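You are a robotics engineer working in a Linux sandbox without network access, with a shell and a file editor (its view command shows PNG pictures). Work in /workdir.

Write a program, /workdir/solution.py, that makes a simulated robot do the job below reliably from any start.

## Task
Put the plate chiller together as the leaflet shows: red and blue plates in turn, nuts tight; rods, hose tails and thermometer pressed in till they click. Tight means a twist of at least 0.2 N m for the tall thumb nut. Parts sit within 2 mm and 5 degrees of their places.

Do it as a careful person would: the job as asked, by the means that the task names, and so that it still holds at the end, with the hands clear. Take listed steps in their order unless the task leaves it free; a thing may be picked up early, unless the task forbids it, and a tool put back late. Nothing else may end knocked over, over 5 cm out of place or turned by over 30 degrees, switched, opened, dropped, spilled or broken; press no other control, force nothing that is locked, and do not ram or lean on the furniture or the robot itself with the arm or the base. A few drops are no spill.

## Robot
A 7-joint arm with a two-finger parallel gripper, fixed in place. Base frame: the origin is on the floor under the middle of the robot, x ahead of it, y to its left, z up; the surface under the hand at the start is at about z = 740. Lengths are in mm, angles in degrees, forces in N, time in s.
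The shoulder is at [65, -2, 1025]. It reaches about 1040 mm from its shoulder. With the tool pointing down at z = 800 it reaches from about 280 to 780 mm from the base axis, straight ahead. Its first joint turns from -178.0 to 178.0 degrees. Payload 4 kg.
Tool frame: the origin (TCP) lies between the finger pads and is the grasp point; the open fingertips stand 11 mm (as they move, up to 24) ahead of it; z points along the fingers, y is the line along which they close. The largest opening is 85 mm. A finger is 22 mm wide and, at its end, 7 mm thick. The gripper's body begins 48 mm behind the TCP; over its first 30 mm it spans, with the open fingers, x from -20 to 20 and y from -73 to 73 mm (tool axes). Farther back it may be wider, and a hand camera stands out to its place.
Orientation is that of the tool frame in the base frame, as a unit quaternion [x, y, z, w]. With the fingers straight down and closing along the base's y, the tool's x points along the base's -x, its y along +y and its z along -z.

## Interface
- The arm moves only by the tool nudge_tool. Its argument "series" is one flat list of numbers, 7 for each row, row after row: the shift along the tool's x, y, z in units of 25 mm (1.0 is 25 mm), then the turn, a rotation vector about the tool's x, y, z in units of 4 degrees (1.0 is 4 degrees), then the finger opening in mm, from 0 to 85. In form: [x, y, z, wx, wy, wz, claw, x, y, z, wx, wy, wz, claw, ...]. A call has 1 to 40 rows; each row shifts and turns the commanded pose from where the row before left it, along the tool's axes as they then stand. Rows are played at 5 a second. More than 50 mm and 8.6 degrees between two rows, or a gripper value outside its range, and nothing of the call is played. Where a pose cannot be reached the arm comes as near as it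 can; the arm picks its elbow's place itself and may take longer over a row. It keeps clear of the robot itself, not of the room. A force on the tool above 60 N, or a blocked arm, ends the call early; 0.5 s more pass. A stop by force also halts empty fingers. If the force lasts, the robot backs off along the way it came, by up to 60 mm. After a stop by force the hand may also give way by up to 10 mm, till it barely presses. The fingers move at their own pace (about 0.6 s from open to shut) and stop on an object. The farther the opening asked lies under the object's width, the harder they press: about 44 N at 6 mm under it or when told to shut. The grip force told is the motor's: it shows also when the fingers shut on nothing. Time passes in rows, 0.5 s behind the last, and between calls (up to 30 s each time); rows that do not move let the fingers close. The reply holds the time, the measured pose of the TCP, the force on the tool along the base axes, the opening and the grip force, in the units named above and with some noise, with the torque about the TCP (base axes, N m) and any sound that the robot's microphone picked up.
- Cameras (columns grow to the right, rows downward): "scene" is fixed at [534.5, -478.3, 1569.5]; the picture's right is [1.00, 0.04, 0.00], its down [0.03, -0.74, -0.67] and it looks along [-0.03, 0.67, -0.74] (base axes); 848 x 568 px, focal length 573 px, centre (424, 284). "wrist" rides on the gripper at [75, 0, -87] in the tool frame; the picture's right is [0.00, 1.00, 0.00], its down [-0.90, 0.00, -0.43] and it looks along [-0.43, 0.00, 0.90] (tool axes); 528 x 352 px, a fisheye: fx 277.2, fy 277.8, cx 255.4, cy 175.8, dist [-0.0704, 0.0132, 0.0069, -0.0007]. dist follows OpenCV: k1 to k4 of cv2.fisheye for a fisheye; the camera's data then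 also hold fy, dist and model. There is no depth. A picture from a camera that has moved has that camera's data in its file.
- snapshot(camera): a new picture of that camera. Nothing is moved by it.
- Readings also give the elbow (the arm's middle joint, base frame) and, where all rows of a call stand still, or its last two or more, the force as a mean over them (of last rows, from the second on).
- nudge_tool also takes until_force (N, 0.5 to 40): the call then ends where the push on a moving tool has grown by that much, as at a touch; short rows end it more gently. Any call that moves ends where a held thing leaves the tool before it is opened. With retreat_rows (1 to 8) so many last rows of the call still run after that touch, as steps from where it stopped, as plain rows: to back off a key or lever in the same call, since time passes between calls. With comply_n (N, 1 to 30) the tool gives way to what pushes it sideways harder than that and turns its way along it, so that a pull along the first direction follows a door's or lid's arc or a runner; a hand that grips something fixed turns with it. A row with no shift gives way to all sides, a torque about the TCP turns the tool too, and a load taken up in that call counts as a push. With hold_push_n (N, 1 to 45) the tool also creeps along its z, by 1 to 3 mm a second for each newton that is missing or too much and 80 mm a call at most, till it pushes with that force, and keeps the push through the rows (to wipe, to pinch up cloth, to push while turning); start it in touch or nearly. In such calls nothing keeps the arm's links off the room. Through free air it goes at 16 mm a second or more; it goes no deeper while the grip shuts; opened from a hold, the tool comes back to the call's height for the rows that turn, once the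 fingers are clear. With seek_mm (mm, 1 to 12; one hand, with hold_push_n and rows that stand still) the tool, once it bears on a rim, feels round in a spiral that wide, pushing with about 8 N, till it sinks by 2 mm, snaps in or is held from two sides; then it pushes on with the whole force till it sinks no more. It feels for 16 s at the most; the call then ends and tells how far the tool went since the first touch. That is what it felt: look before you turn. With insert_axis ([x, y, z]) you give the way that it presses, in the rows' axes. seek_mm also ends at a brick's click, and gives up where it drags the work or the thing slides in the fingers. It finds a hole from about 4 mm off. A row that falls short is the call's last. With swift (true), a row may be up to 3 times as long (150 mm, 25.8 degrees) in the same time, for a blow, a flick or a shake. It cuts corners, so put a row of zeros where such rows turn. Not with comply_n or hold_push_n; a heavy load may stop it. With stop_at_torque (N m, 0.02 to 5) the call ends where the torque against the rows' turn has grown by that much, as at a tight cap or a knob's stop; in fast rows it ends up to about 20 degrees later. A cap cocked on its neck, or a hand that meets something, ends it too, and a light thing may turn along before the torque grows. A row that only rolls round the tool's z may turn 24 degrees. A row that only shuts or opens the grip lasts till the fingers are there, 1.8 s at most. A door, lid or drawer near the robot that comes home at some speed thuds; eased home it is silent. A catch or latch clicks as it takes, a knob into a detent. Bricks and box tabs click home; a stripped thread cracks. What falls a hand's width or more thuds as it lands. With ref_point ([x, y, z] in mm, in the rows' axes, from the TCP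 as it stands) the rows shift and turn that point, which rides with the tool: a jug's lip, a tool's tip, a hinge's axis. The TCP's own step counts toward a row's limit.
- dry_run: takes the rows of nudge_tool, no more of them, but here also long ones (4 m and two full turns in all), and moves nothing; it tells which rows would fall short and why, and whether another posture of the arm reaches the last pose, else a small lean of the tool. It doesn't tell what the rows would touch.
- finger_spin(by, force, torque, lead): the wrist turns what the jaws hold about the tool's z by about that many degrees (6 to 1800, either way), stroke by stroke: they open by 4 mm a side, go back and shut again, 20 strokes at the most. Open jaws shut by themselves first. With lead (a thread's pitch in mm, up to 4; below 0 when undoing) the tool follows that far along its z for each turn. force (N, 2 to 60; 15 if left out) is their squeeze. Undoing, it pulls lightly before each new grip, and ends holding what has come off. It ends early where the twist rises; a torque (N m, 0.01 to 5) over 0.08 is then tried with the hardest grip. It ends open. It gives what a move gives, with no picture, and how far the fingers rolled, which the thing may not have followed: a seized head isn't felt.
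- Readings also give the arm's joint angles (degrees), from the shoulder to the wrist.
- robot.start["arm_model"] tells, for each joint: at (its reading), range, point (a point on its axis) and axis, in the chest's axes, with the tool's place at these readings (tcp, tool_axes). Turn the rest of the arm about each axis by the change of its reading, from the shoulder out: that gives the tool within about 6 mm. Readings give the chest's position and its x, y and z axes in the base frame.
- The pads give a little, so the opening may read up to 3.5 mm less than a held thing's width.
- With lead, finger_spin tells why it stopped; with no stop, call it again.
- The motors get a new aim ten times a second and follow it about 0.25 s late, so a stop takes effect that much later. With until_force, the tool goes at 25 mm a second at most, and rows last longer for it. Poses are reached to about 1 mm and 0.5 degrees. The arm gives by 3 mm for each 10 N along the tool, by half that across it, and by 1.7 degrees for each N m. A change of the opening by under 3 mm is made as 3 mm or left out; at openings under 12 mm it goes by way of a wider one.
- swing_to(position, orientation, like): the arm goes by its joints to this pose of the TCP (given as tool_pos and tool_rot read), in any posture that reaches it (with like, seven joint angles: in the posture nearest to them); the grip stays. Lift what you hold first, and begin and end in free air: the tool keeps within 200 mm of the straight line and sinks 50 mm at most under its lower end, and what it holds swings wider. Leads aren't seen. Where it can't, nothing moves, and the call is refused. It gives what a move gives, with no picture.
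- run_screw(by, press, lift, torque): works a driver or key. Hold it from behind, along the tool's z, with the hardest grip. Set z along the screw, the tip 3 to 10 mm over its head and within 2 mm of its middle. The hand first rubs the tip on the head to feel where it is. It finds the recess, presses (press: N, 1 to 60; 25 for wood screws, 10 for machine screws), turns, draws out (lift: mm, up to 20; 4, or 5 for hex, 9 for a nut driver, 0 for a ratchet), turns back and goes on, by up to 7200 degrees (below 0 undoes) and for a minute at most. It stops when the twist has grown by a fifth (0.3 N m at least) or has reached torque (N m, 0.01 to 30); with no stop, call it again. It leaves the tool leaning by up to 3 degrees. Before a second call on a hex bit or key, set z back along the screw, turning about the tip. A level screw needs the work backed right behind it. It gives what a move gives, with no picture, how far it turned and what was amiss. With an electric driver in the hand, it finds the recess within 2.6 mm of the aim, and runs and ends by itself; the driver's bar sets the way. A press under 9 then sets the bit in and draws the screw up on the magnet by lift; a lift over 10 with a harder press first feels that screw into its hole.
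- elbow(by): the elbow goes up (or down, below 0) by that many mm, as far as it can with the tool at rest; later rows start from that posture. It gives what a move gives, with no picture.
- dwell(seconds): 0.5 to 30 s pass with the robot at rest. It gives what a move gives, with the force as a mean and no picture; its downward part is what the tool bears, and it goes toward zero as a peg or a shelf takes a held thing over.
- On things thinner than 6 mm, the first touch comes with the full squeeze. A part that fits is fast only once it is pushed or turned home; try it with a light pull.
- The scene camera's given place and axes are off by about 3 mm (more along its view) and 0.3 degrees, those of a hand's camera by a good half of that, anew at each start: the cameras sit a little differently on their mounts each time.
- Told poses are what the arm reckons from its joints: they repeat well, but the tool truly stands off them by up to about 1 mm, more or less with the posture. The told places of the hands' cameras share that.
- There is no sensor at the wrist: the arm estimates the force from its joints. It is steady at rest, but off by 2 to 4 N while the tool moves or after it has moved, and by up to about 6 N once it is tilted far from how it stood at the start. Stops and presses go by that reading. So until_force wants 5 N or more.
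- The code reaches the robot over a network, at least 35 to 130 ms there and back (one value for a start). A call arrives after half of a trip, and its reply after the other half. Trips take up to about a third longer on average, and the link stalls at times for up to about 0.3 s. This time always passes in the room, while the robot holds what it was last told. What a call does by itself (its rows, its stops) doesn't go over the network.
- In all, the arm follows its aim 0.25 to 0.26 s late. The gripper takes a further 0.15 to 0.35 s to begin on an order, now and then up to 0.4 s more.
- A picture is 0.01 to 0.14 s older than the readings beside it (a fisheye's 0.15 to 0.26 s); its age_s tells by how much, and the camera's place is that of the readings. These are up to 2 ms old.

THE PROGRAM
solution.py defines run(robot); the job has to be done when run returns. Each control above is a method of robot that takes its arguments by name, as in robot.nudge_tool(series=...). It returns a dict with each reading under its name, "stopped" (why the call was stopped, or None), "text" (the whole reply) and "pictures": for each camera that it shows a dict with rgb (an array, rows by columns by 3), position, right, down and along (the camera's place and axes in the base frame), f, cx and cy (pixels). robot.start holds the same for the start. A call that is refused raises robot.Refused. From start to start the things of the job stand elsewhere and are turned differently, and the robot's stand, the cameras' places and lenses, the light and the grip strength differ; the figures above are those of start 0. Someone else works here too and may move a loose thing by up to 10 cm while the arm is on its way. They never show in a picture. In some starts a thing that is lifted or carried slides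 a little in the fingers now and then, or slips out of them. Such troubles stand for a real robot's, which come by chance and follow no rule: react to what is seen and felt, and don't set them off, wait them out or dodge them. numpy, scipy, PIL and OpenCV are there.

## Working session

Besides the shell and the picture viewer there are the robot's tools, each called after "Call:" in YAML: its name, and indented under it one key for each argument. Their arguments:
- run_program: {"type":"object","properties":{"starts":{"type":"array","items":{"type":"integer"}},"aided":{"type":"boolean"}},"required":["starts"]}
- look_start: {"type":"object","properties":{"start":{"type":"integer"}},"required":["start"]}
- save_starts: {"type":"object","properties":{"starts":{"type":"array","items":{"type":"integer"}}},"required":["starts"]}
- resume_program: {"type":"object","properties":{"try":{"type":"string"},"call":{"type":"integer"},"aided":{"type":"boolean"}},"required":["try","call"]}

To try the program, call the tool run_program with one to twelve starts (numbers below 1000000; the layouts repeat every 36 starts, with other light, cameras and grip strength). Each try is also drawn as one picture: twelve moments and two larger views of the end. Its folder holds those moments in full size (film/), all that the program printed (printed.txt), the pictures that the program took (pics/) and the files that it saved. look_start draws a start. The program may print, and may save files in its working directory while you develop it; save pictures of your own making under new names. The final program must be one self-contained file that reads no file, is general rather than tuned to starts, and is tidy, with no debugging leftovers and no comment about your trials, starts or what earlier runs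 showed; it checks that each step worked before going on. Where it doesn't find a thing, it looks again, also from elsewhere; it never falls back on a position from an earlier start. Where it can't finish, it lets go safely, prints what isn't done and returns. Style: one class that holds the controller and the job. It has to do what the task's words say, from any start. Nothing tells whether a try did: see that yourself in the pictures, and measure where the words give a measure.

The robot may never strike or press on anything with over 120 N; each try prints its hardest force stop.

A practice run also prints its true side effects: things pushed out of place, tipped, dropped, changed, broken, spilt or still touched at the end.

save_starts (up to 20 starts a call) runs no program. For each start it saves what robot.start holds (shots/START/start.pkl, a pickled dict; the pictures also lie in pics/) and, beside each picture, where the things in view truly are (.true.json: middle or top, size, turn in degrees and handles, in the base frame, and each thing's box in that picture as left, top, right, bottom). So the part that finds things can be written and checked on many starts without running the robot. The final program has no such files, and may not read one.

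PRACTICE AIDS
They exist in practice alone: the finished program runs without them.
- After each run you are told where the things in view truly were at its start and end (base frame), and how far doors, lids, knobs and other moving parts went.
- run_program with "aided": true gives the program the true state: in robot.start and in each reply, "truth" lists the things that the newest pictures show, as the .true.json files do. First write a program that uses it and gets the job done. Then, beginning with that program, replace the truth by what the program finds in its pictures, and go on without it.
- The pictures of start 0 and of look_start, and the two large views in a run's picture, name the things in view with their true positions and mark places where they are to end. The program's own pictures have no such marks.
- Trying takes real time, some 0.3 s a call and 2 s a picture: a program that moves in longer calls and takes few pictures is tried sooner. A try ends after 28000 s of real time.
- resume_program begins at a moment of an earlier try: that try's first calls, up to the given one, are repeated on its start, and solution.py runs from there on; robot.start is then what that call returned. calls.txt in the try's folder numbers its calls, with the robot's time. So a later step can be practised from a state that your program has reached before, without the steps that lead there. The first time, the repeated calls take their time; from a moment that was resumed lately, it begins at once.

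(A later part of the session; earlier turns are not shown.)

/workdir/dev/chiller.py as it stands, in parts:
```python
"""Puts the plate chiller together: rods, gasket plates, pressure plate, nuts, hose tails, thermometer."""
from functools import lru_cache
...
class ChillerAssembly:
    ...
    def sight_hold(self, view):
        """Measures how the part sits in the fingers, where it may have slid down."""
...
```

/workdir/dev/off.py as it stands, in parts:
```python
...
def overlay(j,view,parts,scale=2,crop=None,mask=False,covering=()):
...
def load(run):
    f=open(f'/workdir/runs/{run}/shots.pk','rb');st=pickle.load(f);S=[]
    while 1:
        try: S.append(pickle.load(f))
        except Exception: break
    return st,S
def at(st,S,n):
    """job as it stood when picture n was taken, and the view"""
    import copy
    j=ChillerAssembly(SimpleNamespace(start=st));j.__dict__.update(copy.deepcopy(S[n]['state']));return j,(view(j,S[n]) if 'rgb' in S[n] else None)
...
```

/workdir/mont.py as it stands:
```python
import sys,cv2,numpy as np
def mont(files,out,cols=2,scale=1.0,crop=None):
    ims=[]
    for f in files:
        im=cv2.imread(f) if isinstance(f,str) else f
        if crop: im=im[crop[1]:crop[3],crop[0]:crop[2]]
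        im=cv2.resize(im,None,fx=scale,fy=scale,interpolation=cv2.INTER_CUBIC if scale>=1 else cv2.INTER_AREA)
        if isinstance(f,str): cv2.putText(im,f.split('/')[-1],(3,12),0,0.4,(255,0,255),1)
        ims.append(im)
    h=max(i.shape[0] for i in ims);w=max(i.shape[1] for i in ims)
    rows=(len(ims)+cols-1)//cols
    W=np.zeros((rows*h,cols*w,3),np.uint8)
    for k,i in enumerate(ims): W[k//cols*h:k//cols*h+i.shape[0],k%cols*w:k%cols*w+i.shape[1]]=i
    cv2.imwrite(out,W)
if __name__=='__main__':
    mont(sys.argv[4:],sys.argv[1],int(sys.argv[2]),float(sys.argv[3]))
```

```bash
cd /workdir; for s in 7 8 12 14 16 17 19 22 24; do echo == $s; sed -n "/install ('thermometer/,\$p" runs/015_start$s/log.txt | grep "take \|sight_hold\|feel:.*(\|press\|snap" | grep -v "confirm" | sed 's/stopped in row//; s/thermometer//; s/the tool went since the first touch//' | cut -c8-125 | tr -s ' '; done; echo; grep -h "feel_hold" runs/015*/log.txt | awk '{printf "%s ", $NF}'; echo; grep -h -c press_home runs/015*/log.txt | tr '\n' ' '; grep -h "sight_hold" -A6 runs/015*/log.txt | grep -c "press:"
```

```text
== 7
 take [635. 238.7 742.5] y-130.0 t43.6 m0.55 lean 44 open 60 cost 2.0
 feel: short -0.5 at [607.6 205.3 788.2] e[ 0.7 0.1 -0.2] ()
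 !! take the is not where it was [607.3 205.4 788.3] [-20.7 56.3 -39.8 112.3 11.2 -9.9 43.1]
 take [639.6 232.7 742.5] y-145.0 t43.6 m0.42 lean 44 open 60 cost 0.9
 feel: short 0.0 at [604. 207.6 788.5] e[ 0.2 -0.1 0.1] ()
 feel: short -0.5 at [621.4 219.6 765.8] e[1.1 0.1 0.2] ()
 sight_hold: #43 at [-2.2 0.1 36.7] m0.45 tilt 0.2
 feel: short 8.5 at [330.1 311.7 793.7] e[ 0.6 -0. 8.5] (7.0, 3.0)
 feel: short 13.2 at [330.7 311.9 791.4] e[ 1.2 0.2 13.2] (22.0, 2.0)
 > [331.1 309.2 803.8] F [0.0, -2.6, 2.7] g 0.0 ['heard: snap', ' 16: touch']
 feel: short 21.8 at [331.1 309.2 803.8] e[ 0.9 -0.6 21.8] (40.0, 2.0)
 press_home: clicked True
== 8
 take [ 468.9 -127.3 748. ] y-89.8 t0.0 m0.52 lean 0 open 60 cost 14.6
 feel: short -1.5 at [ 468.7 -127.7 809.9] e[-0.2 -0.4 -1.5] ()
 feel: short -1.3 at [ 467.4 -128.1 788.6] e[ 0.2 0. -1.3] ()
 sight_hold: #33 at [-1.6 -0.2 45.3] m0.45 tilt 0.4
 feel: short 3.2 at [442. 103.6 797. ] e[-0.7 -1. 3.2] (7.0, 3.0)
 > [442.1 103.5 791.9] F [-2.5, -0.9, 10.3] g 43.7 ['heard: snap']
 feel: short 5.1 at [442.1 103.5 791.9] e[-0.6 -1.1 5.1] (22.0, 2.0)
== 12
 take [343.4 81.5 742.5] y31.3 t43.6 m0.39 lean 28 open 60 cost 8.6
 feel: short 0.8 at [375.2 100.6 801.1] e[1. 0.4 0.4] ()
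 feel: short 1.4 at [362.6 92.6 768.6] e[1.1 1. 0.8] ()
 sight_hold: #29 at [-7.7 0.1 38.5] m0.57 tilt 15.8
 feel: short 15.1 at [288.8 263.2 802.8] e[ 0.1 0.1 15.1] (7.0, 3.0)
 press: 10 [286.3 259.9 797.9] F[0.2, -1.5, 3.3] clicked False
 feel: short 10.7 at [286.7 259.7 791.4] e[ 0.4 -0.2 10.7] (22.0, 2.0)
 > [289.7 265.8 803.6] F [-0.8, -1.9, 1.9] g 0.0 ['heard: snap', ' 13: the force on the tool passed its limit 
 feel: short 21.6 at [289.7 265.8 803.6] e[ 2.1 0.6 21.6] (40.0, 2.0)
 press_home: clicked True
== 14
 take [311.9 144.9 742.5] y119.6 t43.6 m0.63 lean 44 open 60 cost 12.6
 feel: short -0.7 at [290.1 183.4 786.8] e[-0.3 0.5 -1.6] ()
 feel: short -0.3 at [298.3 169.5 768.6] e[-0.4 0.9 -1.3] ()
 sight_hold: #31 at [-2.1 0.2 38.2] m0.45 tilt 0.4
 feel: short 11.8 at [363.2 338.4 798.5] e[-0.4 -0.1 11.8] (7.0, 3.0)
 feel: short 13.7 at [364.6 339.8 793.4] e[ 1. 1.3 13.7] (22.0, 2.0)
 > [362.6 337.6 804. ] F [-2.4, 0.4, 2.5] g 0.0 ['heard: snap', ' 17: touch']
 feel: short 22.0 at [362.6 337.6 804. ] e[ 0.6 0.2 22. ] (40.0, 2.0)
 press_home: clicked True
== 16
 take [413.5 151. 742.5] y-126.8 t43.6 m0.68 lean 28 open 60 cost 9.6
 feel: short -0.2 at [391.6 121.6 800.2] e[-0.3 -0.5 -0.5] ()
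 !! take the is not where it was [391.6 121.4 800.4] [-30.7 39.8 -44.2 142.6 -23.7 -13.1 75.2]
 take [407.8 151.6 742.5] y-118.2 t43.6 m0.38 lean 36 open 60 cost 12.7
 feel: short 0.1 at [389.7 114.5 794.4] e[0.1 0.1 0.2] ()
 feel: short -0.0 at [399.4 132. 771.2] e[0.5 0. 0.1] ()
 sight_hold: #31 at [-2.8 -0.2 40.9] m0.49 tilt 8.2
 feel: short 8.8 at [316.6 320. 798.1] e[ 0. -0.2 8.8] (7.0, 3.0)
 feel: short 13.2 at [317.4 320.4 795.5] e[ 0.8 0.2 13.2] (22.0, 2.0)
 > [315.6 322.7 803.9] F [-0.1, -0.1, 2.4] g 0.0 ['heard: snap', ' 16: touch']
 feel: short 21.9 at [315.6 322.7 803.9] e[-0.1 -0.2 21.9] (40.0, 2.0)
 press_home: clicked True
== 17
 take [449.4 110.7 742.5] y-139.6 t43.6 m0.52 lean 28 open 60 cost 16.1
 feel: short -0.1 at [421.1 86.4 799.9] e[ 0.2 0. -0.1] ()
 feel: short -0.6 at [433.3 96.1 771.8] e[ 0.9 -0.2 -0.4] ()
 sight_hold: #28 at [ 5.5 -0.5 39.1] m0.60 tilt 17.0
 feel: short 13.4 at [283.5 341.7 800.9] e[-0.7 -1.2 13.4] (7.0, 3.0)
 feel: short 13.0 at [283.5 342.6 793.5] e[-0.7 -0.3 13. ] (22.0, 2.0)
 > [285.6 336.8 803.9] F [0.1, -0.5, 1.0] g 0.0 ['heard: snap', ' 16: touch']
 feel: short 21.9 at [285.6 336.8 803.9] e[ 0.6 0.2 21.9] (40.0, 2.0)
 press_home: clicked True
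== 19
 take [ 439.3 -342. 742.5] y-13.3 t43.6 m0.42 lean 36 open 60 cost 3.0
 feel: short -1.3 at [ 478.2 -351.8 793.5] e[-0.6 -0.5 -1.3] ()
 feel: short -0.9 at [ 457.1 -347.4 765.9] e[-0.3 -0.2 -0.9] ()
 sight_hold: #38 at [-2.4 -0.7 31.1] m0.38 tilt 8.0
 feel: short 17.8 at [340.2 -60.8 797.5] e[ 0.8 0.5 17.8] (7.0, 3.0)
 press: 10 [336.2 -61.3 792.5] F[-1.9, 1.1, 5.1] clicked False
 feel: short 13.8 at [336.2 -60.6 786.5] e[ 0. 0.7 13.8] (22.0, 2.0)
 > [342.2 -61.2 803.9] F [1.9, 1.1, 0.8] g 0.0 ['heard: snap', ' 14: touch']
 feel: short 21.9 at [342.2 -61.2 803.9] e[ 0.6 0.6 21.9] (40.0, 2.0)
 press_home: clicked True
== 22
 take [390.2 234.8 748. ] y-47.9 t0.0 m0.49 lean 0 open 60 cost 14.6
 feel: short -1.0 at [390.7 234.5 810.4] e[ 0.5 -0.3 -1. ] ()
 feel: short -1.2 at [389.5 233.6 788.7] e[ 0.4 -0. -1.2] ()
 sight_hold: #28 at [-1.1 -0.8 45.6] m0.49 tilt 0.5
 feel: short 9.1 at [230.4 367. 803.2] e[ 0.3 -0.8 9.1] (7.0, 3.0)
 feel: short 8.1 at [230.6 366.9 795.2] e[ 0.5 -0.9 8.1] (22.0, 2.0)
 > [228.8 366. 803.9] F [-0.9, 1.0, 1.1] g 0.0 ['heard: snap', ' 16: touch']
 feel: short 21.9 at [228.8 366. 803.9] e[-0.2 0.2 21.9] (40.0, 2.0)
 press_home: clicked True
== 24
 take [450.6 -16.5 742.5] y174.7 t43.6 m0.58 lean 0 open 60 cost 0.1
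 feel: short -1.0 at [434.7 -15.4 811.9] e[ 0.2 -0.4 -1. ] ()
 feel: short -0.9 at [434. -14. 763.5] e[ 0.5 0.1 -0.9] ()
 feel: short 2.3 at [579.6 97.9 763.7] e[-0.1 0.2 2.3] (5.0, 3.0)
 take [594.1 104.8 742.5] y-154.8 t43.6 m0.39 lean 36 open 60 cost 6.7
 feel: short -0.3 at [557.3 87.7 794.4] e[-0.1 0.2 -0.4] ()
 feel: short -0.6 at [576.1 96. 766.5] e[ 0.2 0.8 -0.3] ()
 sight_hold: #36 at [ 2.5 0.3 30.1] m0.74 tilt 7.6
 feel: short 14.2 at [295.6 184. 792.9] e[ 0.6 0.3 14.2] (7.0, 3.0)
 > [295.1 183.9 782.6] F [-0.5, -1.2, 1.4] g 42.8 ['heard: snap', ' 11: touch']
 feel: short 10.9 at [295.1 183.9 782.6] e[ 0.1 0.2 10.9] (22.0, 2.0)

63.6] 62.7] 63.4] 63.2] 63.1] 63.3] ] 63.6] 63.3] 61.4] 62.8] 61.7] 63.4] ] 63.5] 63.4] 62.3] 67.1] 63.5] 62.8] 63.4] 62.3] ] 63.3] 
4 5 5 4 0 3 5 1 3 0 4 3 4
```

```bash
cd /workdir; cat > /tmp/b.py <<'E'
import sys; sys.path.insert(0,'/workdir/dev')
from off import *
ims=[]
for run,n in (('015_start12',29),('015_start17',28)):
    st,S=load(run);j,v=at(st,S,n);j.sight_hold(v);ims.append(overlay(j,v,[j.held,j.cover],3)[250:900,400:1150])
for s in (12,17):
    im=cv2.imread(f'/workdir/runs/015_start{s}/film.png');ims.append(cv2.resize(im[600:,700:1200],(750,650)))
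mont(ims,'/workdir/v/a.png',2)
E
python /tmp/b.py
```

```text
(no output)
```

View /workdir/v/a.png

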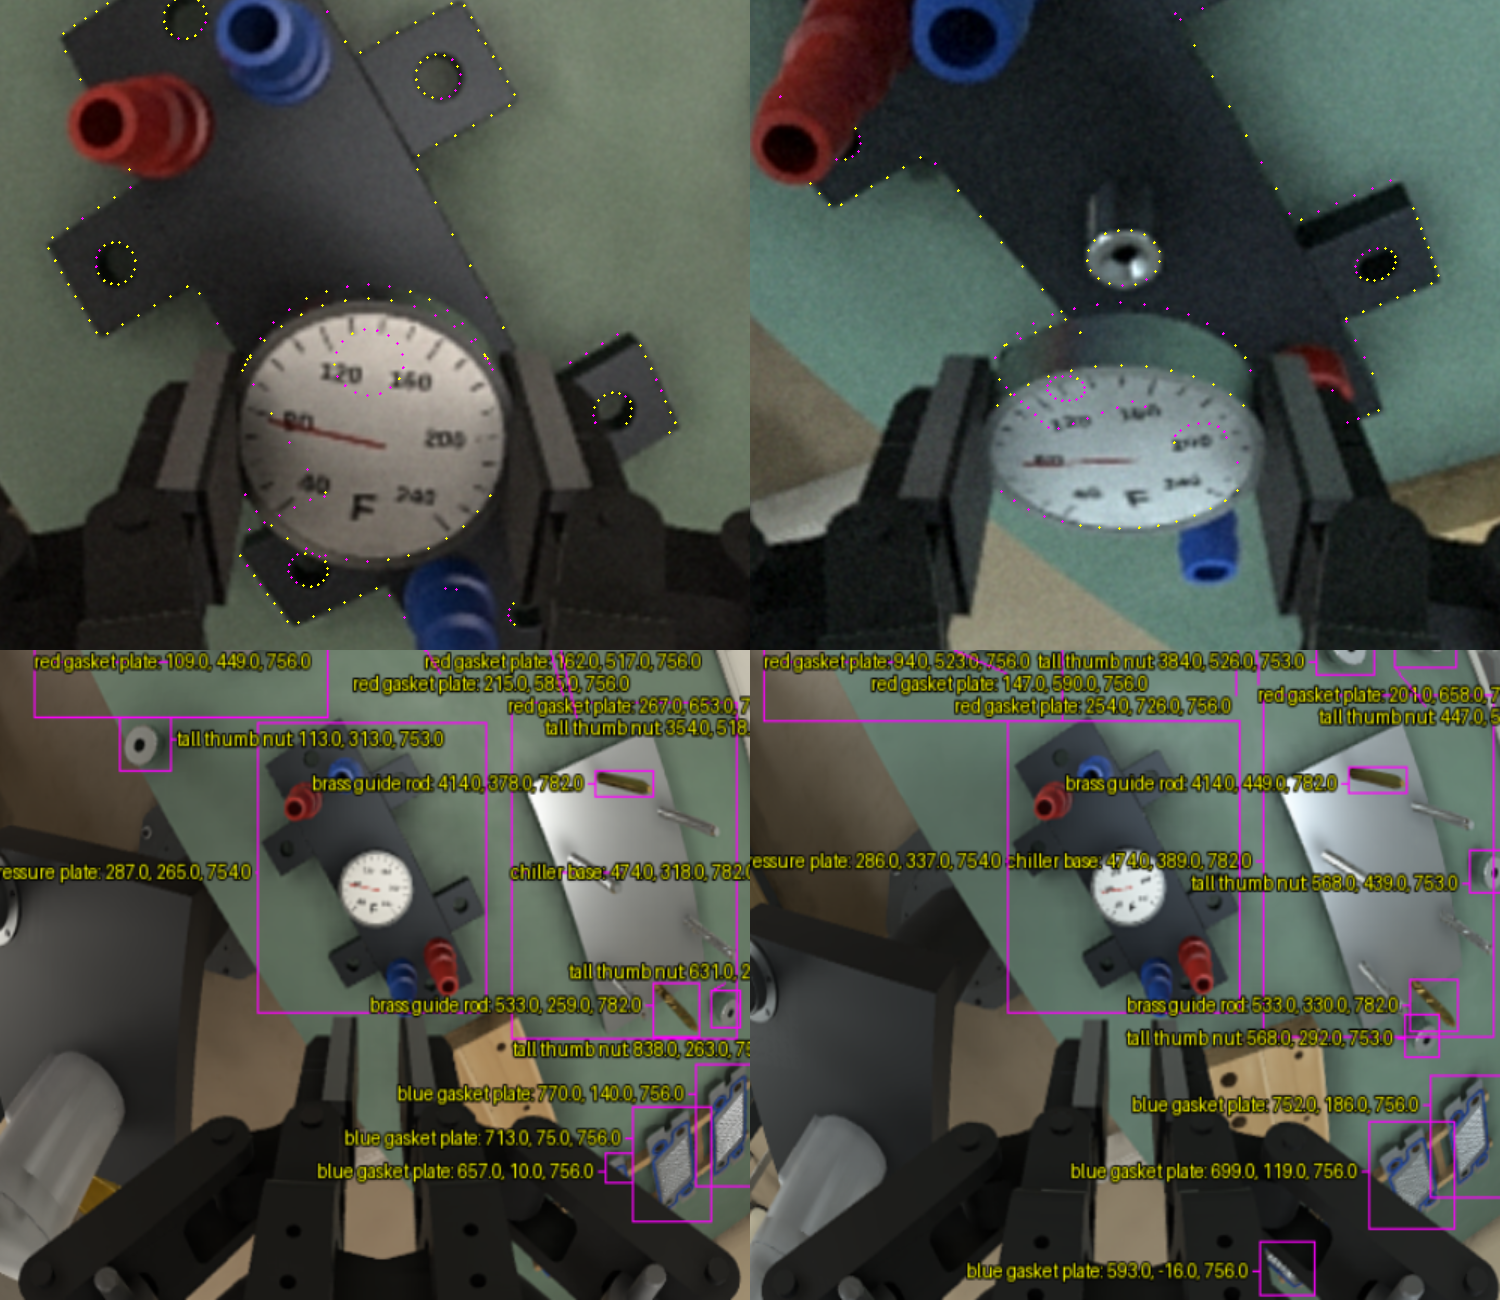

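```bash
cd /workdir; sed -n '/survey:/,/install/p' runs/015_start3/log.txt | cut -c1-90 | grep -v "plate \[\|rack\|nut"; grep -v "travel:\|swing\|feel\|line_up\|>" runs/015_start3/log.txt | sed -n '/install/,$p' | cut -c1-125 | tr -s ' ' | grep -v "install: \|sight_hold\|pressure plate\|base" | head -70
```

```text
 130.9  survey: mount [-0.11, 0.68, 3.05, -0.11, 0.04, -0.01] cpu 46
      leaflet [670.  421.1 740. ] y-48.2 t28.7 m0.46
      base [555.6 296.6 740. ] y135.1 t0.0 m0.66
      block [574.2  49.2 740. ] y-44.7 t0.0 m0.33
      guide rod [641.5  22.4 754. ] y-44.7 t0.0 m0.26
      red hose tail [297.8 230.  749. ] y-143.1 t90.0 m0.44
      red hose tail [386.  109.6 749. ] y-22.0 t90.0 m0.46
      blue hose tail [714.4 241.5 749. ] y-9.0 t90.0 m0.46
      blue hose tail [481.8 151.5 749. ] y40.5 t90.0 m0.45
 130.9  install ('rod', None)
 130.9 install ('rod', None)
 130.9 take guide rod [641.5 22.4 754. ] y-44.7 t0.0 m0.26 lean 0 open 24 cost 0.0
 152.8 confirm: #24 False guide rod [641.5 22.4 754. ] y-44.7 t0.0 m0.07
 152.8 !! take the guide rod is not where it was [641.2 23.5 865. ] [ 9.2 45.8 13.4 72. -10.6 63. 5.6]
 153.7 search guide rod [641.5 22.4 754. ] y-44.7 t0.0 m0.07
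 163.6 search: #26 guide rod [514.4 148.7 754. ] y-44.3 t0.0 m0.46
 163.6 take guide rod [514.4 148.7 754. ] y-44.3 t0.0 m0.46 lean 0 open 24 cost 0.0
 169.7 confirm: #27 True guide rod [514.7 146.7 754. ] y-44.3 t0.0 m0.46
 175.2 take: open 8.1 F32 at [-0.5 -0. 62.5]
 191.9 install ('rod', None)
 219.8 take guide rod [608.7 54.7 754. ] y-44.3 t0.0 m0.59 lean 0 open 24 cost 0.1
 230.9 confirm: #36 True guide rod [608.6 54.4 754. ] y-44.3 t0.0 m0.42
 236.4 take: open 7.5 F0 at [-1. -0. 63.6]
 254.8 install ('tail', None)
 254.8 plan_turn: to [438.5 377.7 766. ] lean 0 width 18 cpu 53
 254.8 take red hose tail [297.8 230. 749. ] y-143.1 t90.0 m0.44 lean 0 open 34 cost 0.2
 262.6 confirm: #38 True red hose tail [298.4 229.7 749. ] y-143.5 t90.0 m0.51
 267.4 take: open 18.0 F33 at [20.7 0. 17.4]
 275.9 plan_turn: to [548.2 439.9 767.1] lean 55 width 18 cpu 56
 275.9 take red hose tail [386. 109.6 749. ] y-22.0 t90.0 m0.46 lean 35 open 34 cost 5.1
 284.6 confirm: #39 True red hose tail [386.3 110.2 749. ] y-23.0 t90.0 m0.38
 289.8 take: open 18.0 F32 at [-10.6 -0. 31.5]
 301.4 take red hose tail [560.8 425.4 740. ] y114.5 t0.0 m0.38 lean 0 open 29 cost 0.0
 314.2 confirm: #40 True red hose tail [560.1 425.4 740. ] y114.5 t0.0 m0.40
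 319.1 take: open 13.9 F33 at [ 0.1 0. 52.9]
 325.3 !! send the red hose tail slipped out of the fingers [353.9 295.9 856.9] [ 41.7 28.8 -4.4 107.7 2.8 43.7 
 327.6 search red hose tail [353.9 296.1 804. ] y123.6 t0.2 m0.40
 337.3 search: #42 red hose tail [391.7 423.7 749. ] y-138.0 t90.0 m0.54
 337.3 plan_turn: to [641. 155.2 762.5] lean 0 width 51 cpu 67
 337.3 take blue hose tail [481.8 151.5 749. ] y40.5 t90.0 m0.45 lean 0 open 67 cost 6.2
 357.0 confirm: #43 True blue hose tail [480.2 153.7 749. ] y39.4 t90.0 m0.45
 362.5 take: open 49.9 F34 at [ 8.2 25.5 14.8]
 372.7 plan_turn: to [490.2 444.1 762.5] lean 0 width 51 cpu 70
 372.7 take red hose tail [391.7 423.7 749. ] y-138.0 t90.0 m0.54 lean 0 open 67 cost 9.2
 393.6 confirm: #44 True red hose tail [392.8 421.8 749. ] y-138.5 t90.0 m0.37
 399.0 take: open 49.9 F34 at [ 8.2 25.5 13.6]
 412.8 plan_turn: to [548.8 439.7 768.8] lean 50 width 18 cpu 73
 412.8 take red hose tail [455.3 390.8 749. ] y-142.9 t90.0 m0.51 lean 40 open 34 cost 4.4
 423.8 confirm: #45 False red hose tail [455.3 390.8 749. ] y-142.9 t90.0 m0.18
 423.8 !! take the red hose tail is not where it was [411.5 357.2 799.2] [ 48. 39.8 -3.4 133.6 -18.3 -34.3 6.2]
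 425.8 search red hose tail [455.3 390.8 749. ] y-142.9 t90.0 m0.18
 439.5 search: #47 red hose tail [460.7 395.3 749. ] y-133.3 t90.0 m0.45
 439.5 plan_turn: to [216.5 599.4 768.8] lean 50 width 18 cpu 77
 439.5 take red hose tail [460.7 395.3 749. ] y-133.3 t90.0 m0.45 lean 40 open 34 cost 4.1
 449.9 confirm: #48 True red hose tail [461. 395.8 749. ] y-132.7 t90.0 m0.43
 455.2 take: open 18.0 F33 at [ 9.8 0. 32. ]
 467.4 take red hose tail [235.1 600. 740. ] y-34.2 t0.0 m0.43 lean 0 open 29 cost 0.1
 475.6 confirm: #49 True red hose tail [234.3 600.5 740. ] y-34.2 t0.0 m0.37
 480.5 take: open 13.3 F33 at [-0.9 0. 53.6]
 501.6 press_home: clicked True
 501.6 install ('tail', None)
 501.6 plan_turn: to [547.7 439.4 767.1] lean 55 width 18 cpu 82
 501.6 take blue hose tail [618.5 168.5 749. ] y-49.7 t90.0 m0.45 lean 35 open 34 cost 5.1
 515.2 confirm: #51 True blue hose tail [618.9 170.9 749. ] y-50.9 t90.0 m0.35
 520.4 take: open 17.7 F33 at [-11.7 -0. 29.6]
 534.0 take blue hose tail [558.9 427.7 740. ] y-27.4 t0.0 m0.35 lean 0 open 29 cost 0.1
 546.6 confirm: #52 True blue hose tail [558.5 428. 740. ] y-27.4 t0.0 m0.41
 551.7 take: open 13.6 F33 at [-0.4 0. 53. ]
 576.9 press_home: clicked True
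 576.9 install ('tail', None)
 576.9 plan_turn: to [548.1 438.2 770.3] lean 45 width 18 cpu 86
 576.9 take red hose tail [504. 467.1 749. ] y-138.2 t90.0 m0.37 lean 45 open 34 cost 6.6
 585.1 confirm: #54 True red hose tail [502.3 467. 749. ] y-137.4 t90.0 m0.41
 590.4 take: open 18.0 F33 at [ 9.5 -0. 33.3]
 601.4 take red hose tail [559.7 425.7 740. ] y-8.5 t0.0 m0.41 lean 0 open 29 cost 0.1
 609.1 confirm: #55 True red hose tail [559.2 425.9 740. ] y-8.5 t0.0 m0.42
 614.2 take: open 13.6 F33 at [-0.8 -0. 53.1]
 628.1 install ('tail', None)
 628.1 plan_turn: to [683.3 204.2 766. ] lean 0 width 18 cpu 90
 628.1 take blue hose tail [714.4 241.5 749. ] y-9.0 t90.0 m0.46 lean 0 open 34 cost 3.8
```

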